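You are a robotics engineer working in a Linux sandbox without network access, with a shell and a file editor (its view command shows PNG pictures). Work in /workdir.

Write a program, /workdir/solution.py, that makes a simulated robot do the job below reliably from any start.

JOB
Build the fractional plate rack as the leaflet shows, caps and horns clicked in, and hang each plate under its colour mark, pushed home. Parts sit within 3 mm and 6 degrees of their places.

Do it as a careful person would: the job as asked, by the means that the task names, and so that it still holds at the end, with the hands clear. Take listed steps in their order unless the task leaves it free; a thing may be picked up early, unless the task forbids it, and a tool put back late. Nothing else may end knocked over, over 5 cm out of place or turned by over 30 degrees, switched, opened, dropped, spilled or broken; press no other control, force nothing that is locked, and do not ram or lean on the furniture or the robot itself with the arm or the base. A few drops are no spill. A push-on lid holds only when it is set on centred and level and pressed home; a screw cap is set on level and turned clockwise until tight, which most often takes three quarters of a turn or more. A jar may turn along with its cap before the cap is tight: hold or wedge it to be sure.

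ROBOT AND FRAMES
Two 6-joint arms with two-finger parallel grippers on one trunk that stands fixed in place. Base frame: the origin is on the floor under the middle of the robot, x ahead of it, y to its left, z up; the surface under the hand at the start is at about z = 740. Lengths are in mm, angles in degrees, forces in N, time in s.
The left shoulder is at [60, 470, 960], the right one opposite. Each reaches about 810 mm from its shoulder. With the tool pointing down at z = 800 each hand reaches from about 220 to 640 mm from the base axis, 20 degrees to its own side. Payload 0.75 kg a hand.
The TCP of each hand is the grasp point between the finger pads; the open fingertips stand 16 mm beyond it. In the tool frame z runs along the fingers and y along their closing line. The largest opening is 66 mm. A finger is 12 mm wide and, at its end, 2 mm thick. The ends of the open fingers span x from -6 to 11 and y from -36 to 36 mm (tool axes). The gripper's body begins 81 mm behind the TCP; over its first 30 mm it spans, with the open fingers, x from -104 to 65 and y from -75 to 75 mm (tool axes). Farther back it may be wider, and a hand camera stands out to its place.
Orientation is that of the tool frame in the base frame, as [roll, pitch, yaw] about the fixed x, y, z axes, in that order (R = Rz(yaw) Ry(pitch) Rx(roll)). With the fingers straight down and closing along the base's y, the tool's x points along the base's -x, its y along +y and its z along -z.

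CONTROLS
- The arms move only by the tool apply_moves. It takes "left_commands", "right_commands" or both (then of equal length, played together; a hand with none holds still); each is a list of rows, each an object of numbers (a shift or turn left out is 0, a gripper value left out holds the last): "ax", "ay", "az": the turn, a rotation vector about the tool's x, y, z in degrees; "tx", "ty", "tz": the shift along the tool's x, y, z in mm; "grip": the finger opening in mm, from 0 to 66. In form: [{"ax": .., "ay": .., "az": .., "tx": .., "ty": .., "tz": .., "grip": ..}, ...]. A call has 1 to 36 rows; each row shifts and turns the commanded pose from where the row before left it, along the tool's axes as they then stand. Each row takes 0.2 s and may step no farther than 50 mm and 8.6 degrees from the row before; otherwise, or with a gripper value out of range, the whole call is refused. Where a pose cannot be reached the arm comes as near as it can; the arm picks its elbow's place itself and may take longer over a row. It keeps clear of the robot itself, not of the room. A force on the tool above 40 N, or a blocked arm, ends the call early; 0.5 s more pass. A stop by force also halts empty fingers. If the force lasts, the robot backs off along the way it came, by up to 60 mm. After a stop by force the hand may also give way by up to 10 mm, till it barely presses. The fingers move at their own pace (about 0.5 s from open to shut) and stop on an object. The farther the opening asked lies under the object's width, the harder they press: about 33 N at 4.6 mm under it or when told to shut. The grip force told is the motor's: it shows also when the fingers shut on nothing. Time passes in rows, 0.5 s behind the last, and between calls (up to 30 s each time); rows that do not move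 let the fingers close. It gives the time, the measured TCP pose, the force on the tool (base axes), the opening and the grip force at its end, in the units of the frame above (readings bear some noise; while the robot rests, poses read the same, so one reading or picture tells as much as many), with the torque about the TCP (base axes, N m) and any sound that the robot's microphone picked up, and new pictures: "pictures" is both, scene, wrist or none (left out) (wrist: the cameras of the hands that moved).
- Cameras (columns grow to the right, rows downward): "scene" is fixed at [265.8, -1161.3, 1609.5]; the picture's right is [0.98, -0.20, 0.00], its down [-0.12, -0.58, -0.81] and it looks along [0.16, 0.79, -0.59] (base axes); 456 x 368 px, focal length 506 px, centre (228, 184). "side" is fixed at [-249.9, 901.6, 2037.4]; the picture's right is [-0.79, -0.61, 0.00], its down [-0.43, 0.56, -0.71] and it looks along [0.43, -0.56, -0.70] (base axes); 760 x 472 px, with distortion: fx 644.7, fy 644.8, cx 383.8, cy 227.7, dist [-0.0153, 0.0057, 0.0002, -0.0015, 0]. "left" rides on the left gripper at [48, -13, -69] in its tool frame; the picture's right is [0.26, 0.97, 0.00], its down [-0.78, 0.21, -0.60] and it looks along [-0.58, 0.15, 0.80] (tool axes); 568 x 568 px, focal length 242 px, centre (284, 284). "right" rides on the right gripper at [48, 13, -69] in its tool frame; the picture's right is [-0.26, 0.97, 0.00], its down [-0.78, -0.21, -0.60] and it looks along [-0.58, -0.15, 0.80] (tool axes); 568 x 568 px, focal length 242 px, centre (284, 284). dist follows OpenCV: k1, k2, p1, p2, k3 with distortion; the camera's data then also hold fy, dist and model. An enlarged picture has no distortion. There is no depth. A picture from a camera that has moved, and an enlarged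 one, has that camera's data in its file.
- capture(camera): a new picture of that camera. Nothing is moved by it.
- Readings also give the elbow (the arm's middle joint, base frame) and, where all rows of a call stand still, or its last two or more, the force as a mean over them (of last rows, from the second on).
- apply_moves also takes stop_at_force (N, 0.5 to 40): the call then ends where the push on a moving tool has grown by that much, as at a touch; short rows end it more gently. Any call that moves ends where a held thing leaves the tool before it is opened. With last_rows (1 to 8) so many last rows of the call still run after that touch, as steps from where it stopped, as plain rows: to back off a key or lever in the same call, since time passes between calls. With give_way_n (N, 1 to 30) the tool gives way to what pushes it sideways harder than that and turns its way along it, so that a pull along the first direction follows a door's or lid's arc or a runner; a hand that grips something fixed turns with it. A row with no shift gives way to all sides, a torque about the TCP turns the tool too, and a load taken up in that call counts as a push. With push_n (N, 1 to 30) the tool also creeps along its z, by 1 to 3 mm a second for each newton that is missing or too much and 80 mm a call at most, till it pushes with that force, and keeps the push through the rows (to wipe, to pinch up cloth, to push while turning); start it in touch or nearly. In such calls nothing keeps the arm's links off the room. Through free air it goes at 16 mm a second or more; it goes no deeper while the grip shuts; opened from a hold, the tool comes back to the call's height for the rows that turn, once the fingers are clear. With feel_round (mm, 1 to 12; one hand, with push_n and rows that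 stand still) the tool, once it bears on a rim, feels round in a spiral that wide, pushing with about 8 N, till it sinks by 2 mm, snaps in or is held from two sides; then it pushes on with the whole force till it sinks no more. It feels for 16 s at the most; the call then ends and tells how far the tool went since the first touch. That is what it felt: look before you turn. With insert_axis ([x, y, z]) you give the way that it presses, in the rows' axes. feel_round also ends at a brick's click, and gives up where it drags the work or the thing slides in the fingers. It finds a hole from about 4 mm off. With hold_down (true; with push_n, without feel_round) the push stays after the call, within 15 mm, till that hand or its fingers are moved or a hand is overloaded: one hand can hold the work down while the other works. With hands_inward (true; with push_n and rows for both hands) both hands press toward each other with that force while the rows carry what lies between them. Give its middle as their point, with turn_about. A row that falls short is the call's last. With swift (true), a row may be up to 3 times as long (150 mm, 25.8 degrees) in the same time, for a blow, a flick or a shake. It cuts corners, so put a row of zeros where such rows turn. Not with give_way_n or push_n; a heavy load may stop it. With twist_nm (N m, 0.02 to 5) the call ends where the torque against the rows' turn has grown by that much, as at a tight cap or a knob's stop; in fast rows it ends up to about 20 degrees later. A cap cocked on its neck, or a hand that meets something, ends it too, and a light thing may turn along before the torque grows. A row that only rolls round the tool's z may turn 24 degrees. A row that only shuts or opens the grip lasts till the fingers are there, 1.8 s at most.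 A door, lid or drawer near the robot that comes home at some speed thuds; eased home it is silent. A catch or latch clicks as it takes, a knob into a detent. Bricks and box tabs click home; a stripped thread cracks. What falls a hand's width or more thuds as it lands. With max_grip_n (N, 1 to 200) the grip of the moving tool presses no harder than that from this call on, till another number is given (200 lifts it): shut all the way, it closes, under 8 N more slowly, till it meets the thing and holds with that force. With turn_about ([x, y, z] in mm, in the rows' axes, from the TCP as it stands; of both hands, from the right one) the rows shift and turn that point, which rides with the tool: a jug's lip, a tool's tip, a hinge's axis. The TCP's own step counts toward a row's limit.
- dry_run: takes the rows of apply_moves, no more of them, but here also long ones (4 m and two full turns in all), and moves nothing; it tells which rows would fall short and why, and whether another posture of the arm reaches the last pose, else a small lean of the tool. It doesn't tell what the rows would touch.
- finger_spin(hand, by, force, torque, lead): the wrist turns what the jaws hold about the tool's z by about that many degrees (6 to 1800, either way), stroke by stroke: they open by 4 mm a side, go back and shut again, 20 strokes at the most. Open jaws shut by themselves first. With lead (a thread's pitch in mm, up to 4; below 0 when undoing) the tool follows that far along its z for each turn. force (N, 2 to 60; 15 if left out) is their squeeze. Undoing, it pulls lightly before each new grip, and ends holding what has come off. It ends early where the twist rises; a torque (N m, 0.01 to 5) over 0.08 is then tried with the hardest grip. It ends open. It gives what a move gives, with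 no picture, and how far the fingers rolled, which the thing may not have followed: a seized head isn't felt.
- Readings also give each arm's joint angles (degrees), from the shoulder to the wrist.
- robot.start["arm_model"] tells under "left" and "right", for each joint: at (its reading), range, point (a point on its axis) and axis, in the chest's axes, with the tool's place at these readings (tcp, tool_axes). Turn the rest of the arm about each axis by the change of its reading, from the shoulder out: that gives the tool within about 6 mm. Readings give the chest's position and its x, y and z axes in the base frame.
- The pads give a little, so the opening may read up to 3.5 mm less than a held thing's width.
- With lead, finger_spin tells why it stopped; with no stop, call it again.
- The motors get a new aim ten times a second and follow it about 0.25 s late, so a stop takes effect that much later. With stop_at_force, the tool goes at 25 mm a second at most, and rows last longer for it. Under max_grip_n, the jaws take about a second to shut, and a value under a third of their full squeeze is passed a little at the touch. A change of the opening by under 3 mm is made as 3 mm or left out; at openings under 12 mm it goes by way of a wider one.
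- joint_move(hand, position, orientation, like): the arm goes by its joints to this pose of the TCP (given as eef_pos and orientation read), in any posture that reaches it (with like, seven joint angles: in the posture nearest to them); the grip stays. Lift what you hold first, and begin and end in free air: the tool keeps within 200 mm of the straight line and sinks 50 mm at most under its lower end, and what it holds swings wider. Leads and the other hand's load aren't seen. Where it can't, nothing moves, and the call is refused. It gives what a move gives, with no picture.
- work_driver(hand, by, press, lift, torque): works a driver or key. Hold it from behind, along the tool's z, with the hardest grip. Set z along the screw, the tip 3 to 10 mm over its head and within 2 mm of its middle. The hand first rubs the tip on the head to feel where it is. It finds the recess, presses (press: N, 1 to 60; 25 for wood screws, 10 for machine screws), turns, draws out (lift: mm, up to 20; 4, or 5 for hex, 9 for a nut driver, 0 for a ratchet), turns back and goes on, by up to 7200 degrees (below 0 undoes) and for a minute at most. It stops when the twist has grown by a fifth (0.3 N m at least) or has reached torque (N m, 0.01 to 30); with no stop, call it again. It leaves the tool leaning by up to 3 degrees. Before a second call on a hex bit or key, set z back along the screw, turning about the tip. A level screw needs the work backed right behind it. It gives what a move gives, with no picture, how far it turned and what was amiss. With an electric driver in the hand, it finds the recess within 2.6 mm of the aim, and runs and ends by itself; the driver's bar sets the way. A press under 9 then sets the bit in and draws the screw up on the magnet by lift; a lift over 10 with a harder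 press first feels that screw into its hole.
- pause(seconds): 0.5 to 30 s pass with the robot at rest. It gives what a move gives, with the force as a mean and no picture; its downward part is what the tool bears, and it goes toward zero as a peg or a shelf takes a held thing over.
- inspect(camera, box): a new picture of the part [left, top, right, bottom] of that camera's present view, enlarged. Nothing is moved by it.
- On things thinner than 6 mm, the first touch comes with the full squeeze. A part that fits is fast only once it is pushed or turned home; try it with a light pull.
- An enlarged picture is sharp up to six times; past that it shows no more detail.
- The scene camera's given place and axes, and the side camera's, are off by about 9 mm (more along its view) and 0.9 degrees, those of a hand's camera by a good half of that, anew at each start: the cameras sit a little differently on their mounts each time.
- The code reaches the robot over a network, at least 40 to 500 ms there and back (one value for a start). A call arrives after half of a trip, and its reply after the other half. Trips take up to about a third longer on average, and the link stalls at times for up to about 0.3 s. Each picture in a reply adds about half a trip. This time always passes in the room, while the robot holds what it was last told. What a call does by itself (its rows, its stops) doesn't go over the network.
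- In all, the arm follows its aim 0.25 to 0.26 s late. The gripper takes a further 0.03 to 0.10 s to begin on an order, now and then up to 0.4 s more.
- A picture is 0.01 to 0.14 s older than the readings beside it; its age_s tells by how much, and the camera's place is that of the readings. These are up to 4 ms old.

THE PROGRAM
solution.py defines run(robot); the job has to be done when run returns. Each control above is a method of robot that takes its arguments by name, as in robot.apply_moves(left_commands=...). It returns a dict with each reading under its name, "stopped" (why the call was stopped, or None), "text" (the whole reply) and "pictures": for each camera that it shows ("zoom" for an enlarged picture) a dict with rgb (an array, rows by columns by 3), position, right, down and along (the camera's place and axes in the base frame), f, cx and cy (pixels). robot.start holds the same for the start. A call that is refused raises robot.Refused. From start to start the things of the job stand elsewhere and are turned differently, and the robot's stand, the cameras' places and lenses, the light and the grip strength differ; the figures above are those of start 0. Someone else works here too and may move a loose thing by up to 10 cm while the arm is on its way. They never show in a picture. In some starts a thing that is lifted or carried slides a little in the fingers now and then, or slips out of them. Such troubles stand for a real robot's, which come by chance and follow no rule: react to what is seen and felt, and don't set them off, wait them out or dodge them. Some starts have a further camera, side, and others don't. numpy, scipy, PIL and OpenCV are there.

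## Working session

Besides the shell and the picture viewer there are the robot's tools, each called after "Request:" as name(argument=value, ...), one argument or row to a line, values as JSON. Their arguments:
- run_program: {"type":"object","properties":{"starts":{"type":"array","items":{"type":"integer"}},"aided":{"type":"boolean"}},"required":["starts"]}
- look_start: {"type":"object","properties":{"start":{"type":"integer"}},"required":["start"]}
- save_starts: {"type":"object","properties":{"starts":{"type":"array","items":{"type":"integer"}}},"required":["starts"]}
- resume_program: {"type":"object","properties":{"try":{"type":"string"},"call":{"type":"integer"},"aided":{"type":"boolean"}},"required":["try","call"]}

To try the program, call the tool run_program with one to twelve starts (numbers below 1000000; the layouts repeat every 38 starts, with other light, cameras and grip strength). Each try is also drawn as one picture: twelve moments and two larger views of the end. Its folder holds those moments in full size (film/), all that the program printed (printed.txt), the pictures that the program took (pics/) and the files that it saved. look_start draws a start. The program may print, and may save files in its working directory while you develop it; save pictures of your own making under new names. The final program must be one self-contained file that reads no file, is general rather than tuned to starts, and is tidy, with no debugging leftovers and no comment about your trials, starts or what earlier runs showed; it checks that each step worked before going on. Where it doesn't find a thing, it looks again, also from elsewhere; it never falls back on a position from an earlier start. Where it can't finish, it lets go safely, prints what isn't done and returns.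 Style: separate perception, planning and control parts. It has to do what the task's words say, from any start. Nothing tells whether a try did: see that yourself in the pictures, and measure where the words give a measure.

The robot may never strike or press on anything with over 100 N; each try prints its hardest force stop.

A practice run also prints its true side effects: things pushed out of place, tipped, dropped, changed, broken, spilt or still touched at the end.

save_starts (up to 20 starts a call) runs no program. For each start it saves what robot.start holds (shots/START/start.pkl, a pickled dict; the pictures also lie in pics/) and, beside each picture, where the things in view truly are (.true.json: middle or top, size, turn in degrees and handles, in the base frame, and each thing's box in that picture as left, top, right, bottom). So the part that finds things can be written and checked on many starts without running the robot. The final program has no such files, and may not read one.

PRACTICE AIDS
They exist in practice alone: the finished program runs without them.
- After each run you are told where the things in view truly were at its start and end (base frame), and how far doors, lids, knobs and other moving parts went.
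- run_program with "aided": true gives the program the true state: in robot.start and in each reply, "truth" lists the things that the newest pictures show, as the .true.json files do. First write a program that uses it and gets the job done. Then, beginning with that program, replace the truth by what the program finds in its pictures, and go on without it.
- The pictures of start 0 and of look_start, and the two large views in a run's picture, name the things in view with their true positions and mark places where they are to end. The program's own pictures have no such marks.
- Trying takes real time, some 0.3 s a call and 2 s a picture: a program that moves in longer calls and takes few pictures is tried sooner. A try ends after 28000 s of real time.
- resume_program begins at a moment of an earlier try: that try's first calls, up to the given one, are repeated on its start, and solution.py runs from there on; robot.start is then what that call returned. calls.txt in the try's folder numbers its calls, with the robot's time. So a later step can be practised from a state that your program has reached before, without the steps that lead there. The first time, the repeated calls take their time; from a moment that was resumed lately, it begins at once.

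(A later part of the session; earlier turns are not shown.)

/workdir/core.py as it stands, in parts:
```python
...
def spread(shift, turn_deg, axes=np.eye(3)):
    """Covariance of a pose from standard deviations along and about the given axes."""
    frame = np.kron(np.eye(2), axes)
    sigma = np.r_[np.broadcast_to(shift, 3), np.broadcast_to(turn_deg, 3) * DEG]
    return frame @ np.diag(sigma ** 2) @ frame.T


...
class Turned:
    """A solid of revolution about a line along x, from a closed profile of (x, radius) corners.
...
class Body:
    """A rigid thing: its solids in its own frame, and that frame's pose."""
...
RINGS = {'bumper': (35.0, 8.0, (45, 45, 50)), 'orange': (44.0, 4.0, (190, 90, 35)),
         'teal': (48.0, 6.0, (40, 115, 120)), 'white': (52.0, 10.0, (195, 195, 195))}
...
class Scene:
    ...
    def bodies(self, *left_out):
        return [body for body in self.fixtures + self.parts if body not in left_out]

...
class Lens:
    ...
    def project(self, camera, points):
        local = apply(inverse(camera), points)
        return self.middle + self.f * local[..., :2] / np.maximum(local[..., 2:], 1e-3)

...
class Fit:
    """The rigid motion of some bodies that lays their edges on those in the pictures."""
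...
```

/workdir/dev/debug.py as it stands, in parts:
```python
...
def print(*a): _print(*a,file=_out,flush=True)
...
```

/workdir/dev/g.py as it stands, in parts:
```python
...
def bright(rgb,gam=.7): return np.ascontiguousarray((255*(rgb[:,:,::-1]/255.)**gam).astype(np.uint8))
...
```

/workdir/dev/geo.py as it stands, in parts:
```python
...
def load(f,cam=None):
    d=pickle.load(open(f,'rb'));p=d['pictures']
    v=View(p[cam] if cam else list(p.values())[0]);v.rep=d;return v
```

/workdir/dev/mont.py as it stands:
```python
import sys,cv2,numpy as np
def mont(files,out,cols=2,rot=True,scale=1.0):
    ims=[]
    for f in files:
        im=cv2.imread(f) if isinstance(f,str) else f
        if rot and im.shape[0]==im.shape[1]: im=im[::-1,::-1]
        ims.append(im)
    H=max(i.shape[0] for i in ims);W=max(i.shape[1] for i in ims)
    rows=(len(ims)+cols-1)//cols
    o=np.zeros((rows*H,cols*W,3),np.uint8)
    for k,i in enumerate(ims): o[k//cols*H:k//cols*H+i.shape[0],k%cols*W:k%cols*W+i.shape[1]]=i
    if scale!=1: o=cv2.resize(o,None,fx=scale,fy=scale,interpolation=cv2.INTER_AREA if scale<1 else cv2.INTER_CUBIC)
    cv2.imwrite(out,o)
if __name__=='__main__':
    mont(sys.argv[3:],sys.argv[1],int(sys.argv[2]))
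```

Request:
resume_program(
  try="020_start2",
  call=141,
  aided=true,
)

```text
start 2: the program ran to its end; ended at 500 s after 128 calls; force stops 1, the hardest at 40 N; side effects: pr bumper0 is still touched; picture: runs/023_start2/film.png
truly, at the start (base frame, mm): plywood back panel middle [595.0, -20.0, 796.0], turned -90.0 degrees; rubber bumper middle [415.0, -412.0, 779.0], turned -90.0 degrees; orange eighth-kilo plate middle [415.0, 243.0, 788.0], turned -90.0 degrees; orange eighth-kilo plate middle [487.0, 243.0, 788.0], turned -90.0 degrees; orange eighth-kilo plate middle [451.0, 363.0, 788.0], turned -90.0 degrees; orange eighth-kilo plate middle [523.0, 363.0, 788.0], turned -90.0 degrees; rubber bumper middle [451.0, -412.0, 779.0], turned -90.0 degrees; teal quarter-kilo plate middle [451.0, 242.0, 792.0], turned -90.0 degrees; teal quarter-kilo plate middle [559.0, 242.0, 792.0], turned -90.0 degrees; teal quarter-kilo plate middle [415.0, 362.0, 792.0], turned -90.0 degrees; teal quarter-kilo plate middle [559.0, 362.0, 792.0], turned -90.0 degrees; rubber bumper middle [487.0, -411.0, 779.0], turned -90.0 degrees; white half-kilo plate middle [523.0, 242.0, 796.0], turned -90.0 degrees; white half-kilo plate middle [487.0, 362.0, 796.0], turned -90.0 degrees; channel cap middle [327.0, -202.0, 747.0], turned 48.0 degrees; channel cap middle [484.0, -283.0, 747.0], turned 16.0 degrees
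truly, at the end (base frame, mm): plywood back panel middle [491.0, -19.0, 802.0], turned -90.0 degrees; rubber bumper middle [440.0, 93.0, 808.0], turned 91.0 degrees; orange eighth-kilo plate middle [415.0, 243.0, 788.0], turned -90.0 degrees; orange eighth-kilo plate middle [487.0, 243.0, 788.0], turned -90.0 degrees; orange eighth-kilo plate middle [451.0, 363.0, 788.0], turned -90.0 degrees; orange eighth-kilo plate middle [523.0, 363.0, 788.0], turned -90.0 degrees; rubber bumper middle [451.0, -412.0, 779.0], turned -90.0 degrees; teal quarter-kilo plate middle [451.0, 242.0, 792.0], turned -90.0 degrees; teal quarter-kilo plate middle [559.0, 242.0, 792.0], turned -90.0 degrees; teal quarter-kilo plate middle [415.0, 362.0, 792.0], turned -90.0 degrees; teal quarter-kilo plate middle [559.0, 362.0, 792.0], turned -90.0 degrees; rubber bumper middle [487.0, -411.0, 779.0], turned -90.0 degrees; white half-kilo plate middle [523.0, 242.0, 796.0], turned -90.0 degrees; white half-kilo plate middle [487.0, 362.0, 796.0], turned -90.0 degrees; channel cap middle [490.0, -187.0, 850.0], turned 91.0 degrees; channel cap middle [490.0, 147.0, 850.0], turned 90.0 degrees
CRASH Trouble('the right arm stopped in row 7 (right hand): the force on the tool passed its limit at 40 N (the readings are from after the stop); the comma 269
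```

Request:
resume_program(
  try="020_start10",
  call=211,
  aided=true,
)

```text
start 10: the program ran to its end; ended at 479 s after 88 calls; force stops 0; side effects: none; picture: runs/024_start10/film.png
truly, at the start (base frame, mm): plywood back panel middle [595.0, 30.0, 796.0], turned -90.0 degrees; rubber bumper middle [415.0, -362.0, 779.0], turned -90.0 degrees; orange eighth-kilo plate middle [415.0, 293.0, 788.0], turned -90.0 degrees; orange eighth-kilo plate middle [487.0, 293.0, 788.0], turned -90.0 degrees; orange eighth-kilo plate middle [451.0, 413.0, 788.0], turned -90.0 degrees; orange eighth-kilo plate middle [523.0, 413.0, 788.0], turned -90.0 degrees; rubber bumper middle [451.0, -362.0, 779.0], turned -90.0 degrees; teal quarter-kilo plate middle [451.0, 292.0, 792.0], turned -90.0 degrees; teal quarter-kilo plate middle [559.0, 292.0, 792.0], turned -90.0 degrees; teal quarter-kilo plate middle [415.0, 412.0, 792.0], turned -90.0 degrees; teal quarter-kilo plate middle [559.0, 412.0, 792.0], turned -90.0 degrees; rubber bumper middle [487.0, -361.0, 779.0], turned -90.0 degrees; white half-kilo plate middle [523.0, 292.0, 796.0], turned -90.0 degrees; white half-kilo plate middle [487.0, 412.0, 796.0], turned -90.0 degrees; channel cap middle [325.0, -221.0, 747.0], turned 142.0 degrees; channel cap middle [429.0, -254.0, 747.0], turned -170.0 degrees
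truly, at the end (base frame, mm): plywood back panel middle [490.0, 31.0, 802.0], turned -90.0 degrees; rubber bumper middle [464.0, 143.0, 807.0], turned -87.0 degrees; orange eighth-kilo plate middle [415.0, 293.0, 788.0], turned -90.0 degrees; orange eighth-kilo plate middle [487.0, 293.0, 788.0], turned -90.0 degrees; orange eighth-kilo plate middle [451.0, 413.0, 788.0], turned -90.0 degrees; orange eighth-kilo plate middle [523.0, 413.0, 788.0], turned -90.0 degrees; rubber bumper middle [451.0, -362.0, 779.0], turned -90.0 degrees; teal quarter-kilo plate middle [451.0, 292.0, 792.0], turned -90.0 degrees; teal quarter-kilo plate middle [559.0, 292.0, 792.0], turned -90.0 degrees; teal quarter-kilo plate middle [415.0, 412.0, 792.0], turned -90.0 degrees; teal quarter-kilo plate middle [559.0, 412.0, 792.0], turned -90.0 degrees; rubber bumper middle [487.0, -361.0, 779.0], turned -90.0 degrees; white half-kilo plate middle [523.0, 292.0, 796.0], turned -90.0 degrees; white half-kilo plate middle [487.0, 412.0, 796.0], turned -90.0 degrees; channel cap middle [490.0, -137.0, 850.0], turned -89.0 degrees; channel cap middle [490.0, 197.0, 850.0], turned -91.0 degrees
CRASH Trouble('the bumper under the orange mark could not be put in') 299
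```

```bash
cd /workdir && F='^ \|^Trace\|^core\|^Dur\|^$'; dev/lg 23 150 200 2 | grep 'push\|TEXT\|meas\|grip\|STEP\|touch' | cut -c1-170;  dev/lg 23 258 270 2 | grep -v "$F" | cut -c1-170; echo;  dev/lg 24 232 262 10 | grep -v "$F"| cut -c1-170
```

```text
151 meas horn q0.80/179 d[1.1 -0.9 -0.5 -0.4 0.2 -0.1] at [-122.7 -17.4 196.7] r[45.2 23.9 -41.2] 
153 meas horn q0.84/102 d[-2.2 -0.2 -2.1 -0.1 -0.3 -0.1] at [-124.9 -17.6 194.7] r[45.3 23.5 -41.2] 
155 meas horn q0.83/139 d[-0.3 0.3 -0.5 0. 0.2 0.] at [-125.2 -17.3 194.2] r[45.1 23.8 -41.2] 
158 l grip 0 -> 47.3 33.6N
159 r grip 55.0 -> 55.0 0.1N
165 meas horn q0.65/411 d[-0.3 -0. 1.3 -0. -1.2 -0.2] at [-59.3 115.8 66.3] r[150.4 -0.5 0.8] 
167 touch plan right [-68. -30. 15.1] [0.6 0.2 -0.7] [0.8 -0.2 0.6] q [61 44 96 -80 29 -47]
173 r touch 12 err [1.3 0.4 3.8 0. -0.3 -0.2] F[-5.2 -9.4 8.6] g0.0
174 r push 18 moved [0.3 0.1 0.2 -0. -0.1 0.2] F[0.5 2.1 22.5] g0.0
175 l touch 14 err [-1.6 -0.6 -1. 0.1 0.1 -0.1] F[-8.7 9.3 1.4] g46.8
176 l push 17 moved [0.2 -0.4 -0.1 0. 0.2 0.2] F[-11.1 4. 0.] g46.8
177 l push 21 moved [0.1 0.2 0.2 -0.2 0.4 0.1] F[-15.9 7. 0.5] g46.8
178 TEXT heard: snap
178 l push 25 moved [1.3 0.3 -0.1 -0.1 -0. -0.] F[-8.6 1.7 0.1] g46.8
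179 l push 0 moved [0. 0.5 0.1 0. 0.1 -0.] F[-3.4 5.7 0.3] g46.8
180 r push 0 moved [-0.4 -0. -0.2 -0.2 -0.1 0.1] F[1.1 0.1 -0.9] g0.0
184 l grip 55.0 -> 55.0 0.0N
188 meas horn q0.81/321 d[-0.3 -0.5 -0.9 -0. -0.3 0.3] at [-32.4 112.1 68.1] r[150.4 0.2 0.5] 
188 === STEP 5 the horn under the teal mark
190 meas horn q0.88/108 d[0.2 -0.6 -0.6 0. 0.6 0.1] at [85.3 -401.5 26.9] r[-0. 0.6 0.1] 
192 meas horn q0.91/138 d[-0.2 0. 0.5 -0. -0.1 -0.1] at [85.1 -401.5 27.4] r[0. 0.5 0.1] 
194 r grip 0 -> 46.8 33.2N
200 meas horn q0.51/366 d[1.6 0. 0.4 -0.5 -0.5 0.5] at [-61.1 -0.4 63.5] r[-11.3 -0.3 0.8] 
258 r move 17 err [-0.7 0.3 -2.1 -0.2 0. -0.2] F[13.5 14.5 -2.7] g7.2
260 rack q0.71/547 d[0.2 0.4 -0. -0. -0. -0.1] at [0. 0. 0.] [0. 0. 0.] 
the bumper under the orange mark: the bumper has caught on the horn
260 carry 9.2 right w8.0 q[49 63 33 17 64 133] z[0. 0.5 -0.9]
261 r move 3 err [-0.3 0.7 -0.4 -0.2 0.3 0.1] F[12.8 16.1 -2.9] g7.2
263 meas bumper q0.53/473 d[0.1 0.1 -0.1 0. -0.1 -0.1] at [-75.3 112.8 68.4] r[0.5 -46.3 173.9] err [-0.3 -0.2 0.4] yaw 90.0 tilt 90 
263 tip radii [31.5 27.4]
264 r move 9 err [-0.7 -1.9 -2.1 -0.2 0. 0.3] F[-12.2 -14. 0.8] g7.2
265 r move 3 err [1.3 -0.3 -0.7 -0. 0. -0.2] F[-11.8 -13.9 1.1] g7.2
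266 r touch 6 err [-0.8 0.2 -0.8 0. 0. -0.1] F[-12.8 -13. 0.7] g7.2
267 r touch 4 err [-1.8 -0.3 -0.9 0. 0. -0.] F[-12.2 -13.9 1.] g7.2
268 r touch 4 err [-2.7 0.6 -1. -0.2 0.1 0.4] F[-14.6 -15.3 1.] g7.2
269 TEXT stopped in row 7 (right hand): the force on the tool passed its limit at 40 N (the readings are from after the stop); the commanded pose is now the measured one
269 cpu 26

232 r move 509 err [1.6 -0.7 -2.1 -0.3 -0.4 0.] F[-0.6 -6.4 2.5] g65.9
234 meas bumper q0.63/441 d[0.2 -0.2 3. 0.5 -1.7 0.6] at [-71.9 113. 69.8] r[-1.5 136.9 115.5] err [2.1 1. -0.2] yaw -92.0 tilt 90 
234 tip radii [25.8 24.2]
235 l move 8 err [0.2 0.3 -1.8 -0. -0.1 -0.] F[-8.3 6.6 0.7] g7.2
236 l move 1 err [-0. 0.3 -0.6 0.2 0.3 -0.] F[-8.9 8.2 0.7] g7.2
237 l touch 7 err [-0.7 -0.3 -0. -0.1 0.2 -0.1] F[-9.4 7.7 0.5] g7.2
238 l touch 2 err [-3.9 -0.7 -0.9 0.3 0.6 -0.2] F[-12.6 9.9 0.6] g7.2
239 l move 17 err [0.3 -0.6 1. -0.2 0. -0.1] F[9.2 -7.8 -0.3] g7.2
241 rack q0.70/703 d[-0.7 0.1 0. 0. -0. 0.2] at [-0.1 0. 0.] [0. 0. -0.] 
the bumper under the orange mark: the bumper has caught on the horn
241 carry 0.0 left w8.0 q[-40 40 69 2 71 51] z[-0. 0. -1.]
242 l move 6 err [-0.4 -1.1 -0.4 0.2 0.3 -0.2] F[9. -7.1 -0.1] g7.2
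244 meas bumper q0.63/432 d[0. -0.2 0.2 -0.4 -0.2 0.3] at [-73.2 113.5 73.6] r[-0.2 137.8 113.1] err [0.8 0.5 0.6] yaw -93.0 tilt 90 
244 tip radii [25.6 24.1]
245 l move 9 err [-0.5 0.9 -1.4 0.1 -0.3 -0.1] F[-9.6 7.5 0.6] g7.2
246 l move 2 err [-1.1 -0.8 0. -0.2 0.1 0.2] F[-9.2 6.9 0.4] g7.2
247 l touch 9 err [-0.6 0.4 -0.4 -0. 0.1 0.4] F[-9.6 7.4 0.6] g7.2
248 l touch 4 err [-1.4 -0.4 -1.3 0.1 0.2 0.3] F[-9.8 8. -0.5] g7.2
249 l touch 2 err [-4.7 -0.7 -0.9 0.3 0.8 -0.1] F[-13.6 9.5 2.5] g7.0
250 l move 21 err [-0.1 -0.8 -0.8 0.1 0.1 -0.2] F[10.2 -8.7 0.3] g7.2
252 rack q0.71/707 d[-0.1 0.1 0. 0. -0. 0.] at [-0.1 0. 0.] [0. 0. -0.] 
the bumper under the orange mark: the bumper has caught on the horn
252 carry 0.0 left w8.0 q[-40 40 69 2 71 51] z[-0. 0. -1.]
253 l move 8 err [0.3 0.6 0.5 -0.1 0.2 0.4] F[8.9 -7.1 -0.5] g7.2
255 meas bumper q0.63/435 d[0.1 0.1 -0.2 0.4 0. 0.1] at [-72.1 115.5 73.9] r[-1. 137.9 113.4] err [0.9 1.5 -0.1] yaw -91.0 tilt 90 
255 tip radii [25.9 24.3]
256 l move 8 err [-1.7 -0. -0.9 0. -0.2 -0.1] F[-8.8 7.4 0.8] g7.2
257 l touch 10 err [-0.1 0.1 -0.4 -0. -0.1 -0.1] F[-8.8 8. 0.1] g7.2
258 l touch 4 err [-0.9 0.2 -1.2 -0. -0.1 -0.2] F[-9.3 6.9 -0.1] g7.2
259 l touch 4 err [-1.8 0.4 -1.2 0.1 0.1 -0.2] F[-10.5 7.8 -0.1] g7.2
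260 l touch 4 err [-19. -1.3 -0.1 1.5 2.9 -0.7] F[-31.8 21.1 11.6] g7.0
261 l move 24 err [1.2 -0.4 -0.8 0.1 0.2 -0.2] F[9.2 -8.2 -0.4] g7.2
```

```bash
cd /workdir && ls runs/023_start2/film | tail -3; dev/lg 23 246 258 2 | cut -c1-170; ./py -c "
import cv2,numpy as np
a=cv2.imread('runs/023_start2/film.png')[600:,640:];b=cv2.imread('runs/023_start2/d263_bumper.jpg');a=cv2.resize(a,None,fx=1.42,fy=1.42)[:568,150:760]
cv2.imwrite('/tmp/m.png',np.hstack([a,b]))"
```

```text
09_452s.png
10_477s.png
11_500s.png
246 r move 16 err [0.8 -0.5 -2.9 -0.1 0.1 -0.2] F[12.9 16.2 -3.] g7.2
248 rack q0.69/560 d[0.1 0.6 -0. -0. -0. -0.] at [0. 0. 0.] [0. 0. 0.] 
the bumper under the orange mark: the bumper has caught on the horn
248 carry 8.8 right w8.0 q[48 63 34 17 63 132] z[0. 0.5 -0.9]
249 r move 3 err [0.2 -0.9 -0.5 -0.5 0.1 0.] F[11.6 15.9 -2.7] g7.2
251 meas bumper q0.52/479 d[0.1 0.6 -0.3 0.4 -0.1 -0.2] at [-74.2 111.7 68.1] r[0.2 -46.6 173.6] err [-0.2 -0.3 1.1] yaw 90.0 tilt 89 
251 tip radii [31.3 27.3]
252 r move 7 err [-1. -0.7 -1.5 -0.1 0.2 0.] F[-12.3 -13.9 1.3] g7.2
253 r move 2 err [0.6 -1.6 -1.2 -0.1 -0.1 0.1] F[-11.6 -13.1 1.5] g7.2
254 r move 2 err [-0.8 -0.5 -1.1 -0.1 -0.2 -0.1] F[-11.7 -13.8 0.8] g7.2
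255 r move 1 err [0.2 -0.3 -0.8 0. 0.1 0.2] F[-11.9 -13.9 0.7] g7.2
256 r touch 7 err [-1.2 -0.9 -1. -0.1 0.4 -0.1] F[-12.5 -14.3 0.7] g7.2
257 r touch 3 err [-3.9 0.9 -1.3 -0.1 0.6 0.3] F[-15.1 -17.9 1.6] g7.2
258 r move 17 err [-0.7 0.3 -2.1 -0.2 0. -0.2] F[13.5 14.5 -2.7] g7.2
```

View /tmp/m.png

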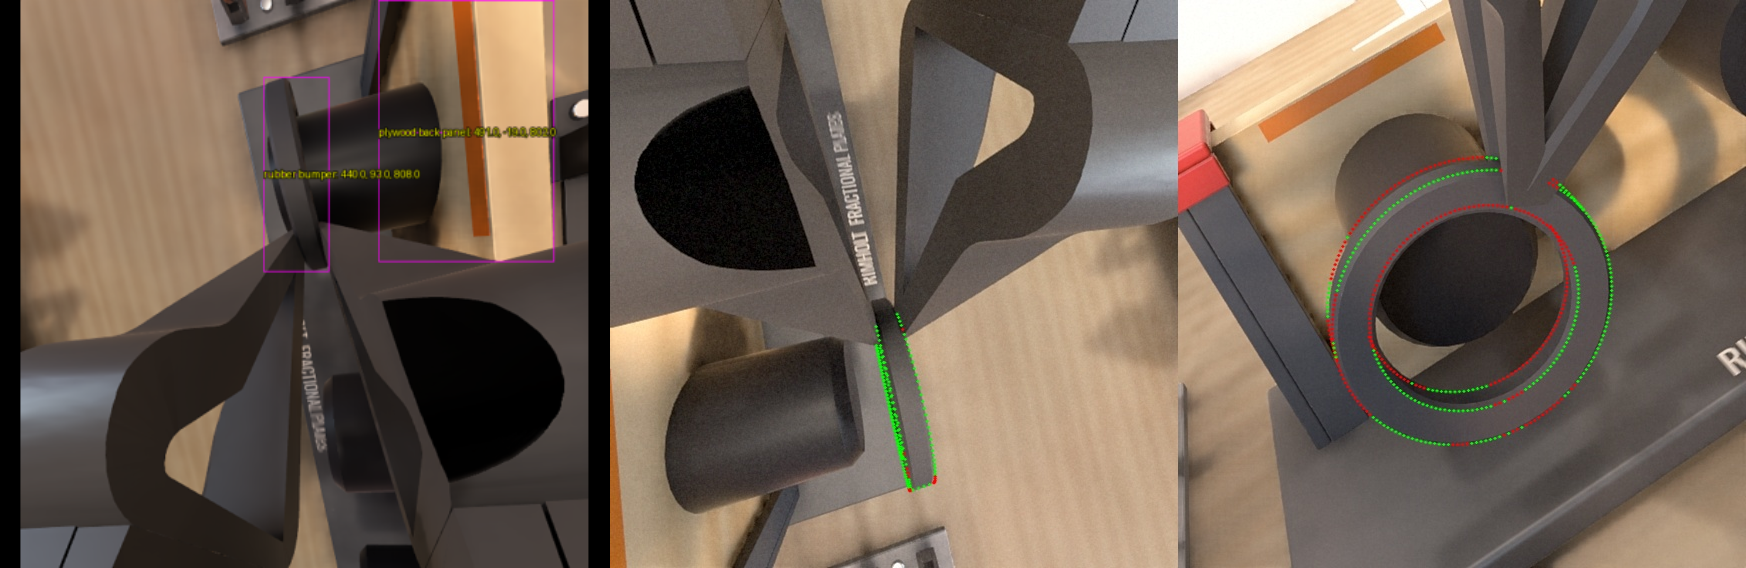

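```bash
cd /workdir && cat > dev/dims.py <<'EOF'
from g import *
import core,glob
ims=[]
for f in ('023_start2/view263','024_start10/view244'):
    part,views,a,k,scene,truth=pickle.load(open(f'/workdir/runs/{f}.pkl','rb'))
    p=views[1].pictures[0];c=p.project(views[1].camera,part.position).astype(int);im=bright(p.rgb,.55)[max(c[1]-170,0):c[1]+170,max(c[0]-170,0):c[0]+170]
    ims.append(cv2.resize(im,(680,680),interpolation=cv2.INTER_CUBIC))
cv2.imwrite('/tmp/m.png',np.hstack(ims))
EOF
./py dev/dims.py; sed -n '/^class Turned/,/^def block/p' parts/10_geometry.py | head -75
```

```text
class Turned:
    """A solid of revolution about a line along x, from a closed profile of (x, radius) corners.

    `cores` are the tubes (from x, to x, inner radius, outer radius) that stand for its volume.
    """

    def __init__(self, profile, cores, colour, axis=(0, 0), traced=True):
        self.profile, self.cores = np.array(profile, float), cores
        self.colour, self.traced = colour, traced
        self.axis = np.r_[0.0, axis]
        side = np.roll(self.profile, -1, axis=0) - self.profile
        self.normals = unit(np.c_[-side[:, 1], side[:, 0]])
        low, high = self.profile[:, 0].min(), self.profile[:, 0].max()
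        self.centre = self.axis + [(low + high) / 2, 0, 0]
        widest = self.profile[:, 1].max()
        self.radius = np.hypot((high - low) / 2, widest)
        self.corners = self.axis + [(x, y, z) for x in (low, high) for y in (-widest, widest)
                                    for z in (-widest, widest)]

    def outline(self, eye, pitch):
        eye = eye - self.axis
        parts = []
        for k, (x, radius) in enumerate(self.profile):
            before, after = self.normals[k - 1], self.normals[k]
            if radius == 0:
                continue
            count = int(2 * np.pi * radius / pitch) + 6
            angle = (np.arange(count) + 0.5) * 2 * np.pi / count
            radial = np.c_[0 * angle, np.cos(angle), np.sin(angle)]
            points, tangent = x * EX + radius * radial, np.cross(EX, radial)
            faces = [n[0] * EX + n[1] * radial for n in (before, after)]
            facing = np.array([((eye - points) * face).sum(1) > 0 for face in faces])
            out = unit(np.cross(tangent, eye - points))
            out *= (np.sign((out * (faces[0] + faces[1])).sum(1)) * ~facing.all(0))[:, None]
            parts.append([a[facing.any(0)] for a in (points, tangent, out)])
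            length = self.profile[(k + 1) % len(self.profile), 0] - x
            if after[1] > 0.999 and length > pitch and np.hypot(*eye[1:]) > radius:
                along = x + np.arange(pitch / 2, length, pitch)
                for sign in (-1, 1):
                    angle = np.arctan2(eye[2], eye[1]) + sign * np.arccos(radius / np.hypot(*eye[1:]))
                    out = np.tile([0, np.cos(angle), np.sin(angle)], (len(along), 1))
                    parts.append([np.outer(along, EX) + radius * out, 0 * out + EX, out])
        points, tangent, out = (np.vstack(a) for a in zip(*parts))
        return points + self.axis, tangent, out

    def entry(self, eye, rays):
        eye = eye - self.axis
        forward = np.where(rays[:, 0] == 0, 1e-12, rays[:, 0])
        a = np.maximum((rays[:, 1:] ** 2).sum(1), 1e-12)
        closest = -(rays[:, 1:] @ eye[1:]) / a
        gap = eye[1:] @ eye[1:] - a * closest ** 2
        best = np.full(len(rays), np.inf)
        for low, high, inner, outer in self.cores:
            ends = (np.array([[low], [high]]) - eye[0]) / forward
            chord, hole = (np.sqrt(np.maximum(r ** 2 - gap, 0) / a) for r in (outer - 0.05, inner))
            near = np.maximum(ends.min(0), closest - chord)
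            near = np.where(abs(near - closest) < hole, closest + hole, near)
            hit = (near < np.minimum(ends.max(0), closest + chord)) & (near > 0)
            best = np.where(hit, np.minimum(best, near), best)
        return best

    def depth(self, points):
        points = points - self.axis
        x, r = points[..., 0], np.hypot(points[..., 1], points[..., 2])
        return np.max([np.min([x - low, high - x, outer - r, r - inner if inner else outer + 0 * r], axis=0)
                       for low, high, inner, outer in self.cores] or [0 * x - np.inf], axis=0)

    def skin(self, pitch):
        sides = zip(self.profile, np.roll(self.profile, -1, axis=0))
        rims = np.vstack([np.linspace(a, b, int(np.linalg.norm(b - a) / pitch) + 1, endpoint=False) for a, b in sides])
        return self.axis + [(x, radius * np.cos(angle), radius * np.sin(angle)) for x, radius in rims for angle in
                            np.linspace(0, 2 * np.pi, int(2 * np.pi * radius / pitch) + 1, endpoint=False)]


class Body:
```

View /tmp/m.png

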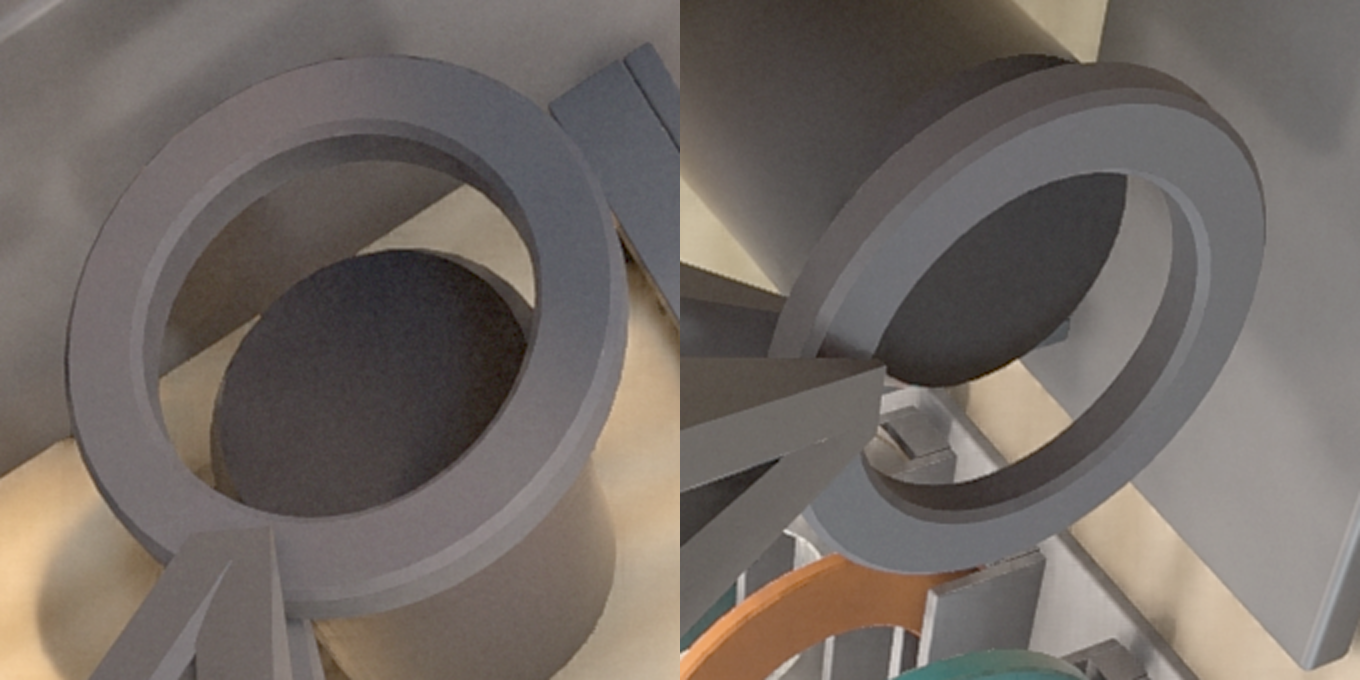

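```bash
cd /workdir && cat > dev/dims.py <<'EOF'
from g import *
import core,glob
kind=sys.argv[1];data=[]
for f in sys.argv[3:]:
    part,views,a,k,scene,truth=pickle.load(open(f,'rb'))
    if part.kind==kind and len(views)==2: data.append((part,views,[b for b in scene.bodies() if not (b.kind==kind and np.allclose(b.pose,part.pose))]))
data=data[::max(len(data)//6,1)][:6];print(len(data))
def solids(R,bore,t,cx,co,ci):
    h=t/2;return [Turned([(-h,bore+ci),(-h,R-co),(cx-h,R),(h-cx,R),(h,R-co),(h,bore+ci),(h-cx,bore),(cx-h,bore)],[(-h,h,bore+ci,R-co),(cx-h,h-cx,bore,R)],RINGS[kind][2])]
def score(p):
    out=[]
    for part,views,others in data:
        b=Body(kind,solids(*p),part.pose);f=Fit(views[1:],[b],b.position,spread(2,2),others);out.append(f.quality)
    return np.mean(out)
p=np.array(eval(sys.argv[2]),float);best=score(p);print(p,best)
for step in (.4,.2):
  for rep in range(2):
    for i in range(6):
        for s in (-1,1):
            q=p.copy();q[i]+=s*step
            if q[3:].min()<.05: continue
            v=score(q)
            if v>best: p,best=q,v;break
    print(p,best,flush=True)
EOF
time ./py dev/dims.py bumper '[35,25.2,8,1.6,1,1]' runs/023_start2/view2[3-6]*.pkl runs/024_start10/view2[3-9]*.pkl
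```

```text
6
[35.  25.2  8.   1.6  1.   1. ] 0.5888982609646121
[35.4 24.8  8.4  1.2  1.4  1. ] 0.7678893000445668
[35.4 24.8  8.   1.2  1.4  1. ] 0.7839029025857301
[35.4 24.8  8.   1.2  1.4  1.2] 0.7857732195460733
[35.4 24.8  8.   1.2  1.2  1.2] 0.7887883755283642
real	0m25.814s
user	0m25.569s
sys	0m0.133s
```

```bash
cd /workdir && sed -i 's/for i in range(6):/for i in (1,3,4,5):/' dev/dims.py && ./py dev/dims.py bumper '[35,24.6,8,1.2,1.2,1.2]' runs/023_start2/view2[3-6]*.pkl runs/024_start10/view2[3-9]*.pkl | tail -1; grep -n 'BORE\|RINGS\[' parts/*.py dev/*.py | grep -v 'dev/dims' | cut -c1-170
```

```text
[35.  24.6  8.   1.2  1.2  1. ] 0.7871411608847092
parts/20_models.py:20:BORE = 26.2
parts/20_models.py:31:                            RINGS[colour][2]))
parts/20_models.py:54:    return [Turned([(-half, BORE), (-half, radius), (half, radius), (half, BORE)],
parts/20_models.py:55:                   [(-half, half, BORE, radius)], colour)]
parts/20_models.py:100:            x, (radius, thickness, _) = 36 * slot - 75, RINGS[kind]
parts/30_perception.py:250:                + [RINGS[kind][2] for kind in MARKS])
parts/30_perception.py:311:    samples = {RINGS[kind][2]: np.vstack([apply(p.pose, p.solids[0].skin(60)[::4]) for p in parts if p.kind == kind])
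parts/60_planning.py:54:    radius, thickness, _ = RINGS[kind]
parts/60_planning.py:55:    deepest = BORE + 1.5 + 0.2 * (radius - BORE)
parts/60_planning.py:57:                  radius - deepest + 4, (lean / (2.5 * (radius - BORE))) ** 2) for lean in (-40, -20, 0, 20, 40)]
parts/80_job.py:262:        self.kind, self.y, self.stack, self.thickness = kind, MARKS[mark], stack, RINGS[kind][1]
parts/80_job.py:270:        return self.on_horn(self.thickness / 2, HORN_RADIUS - BORE)
parts/80_job.py:294:                       unit(inmost) * max(BORE - np.linalg.norm(inmost), 0) / 2)
parts/80_job.py:316:                                    RINGS['bumper'][1] + k * RINGS[mark][1]) for k in range(count)]
```

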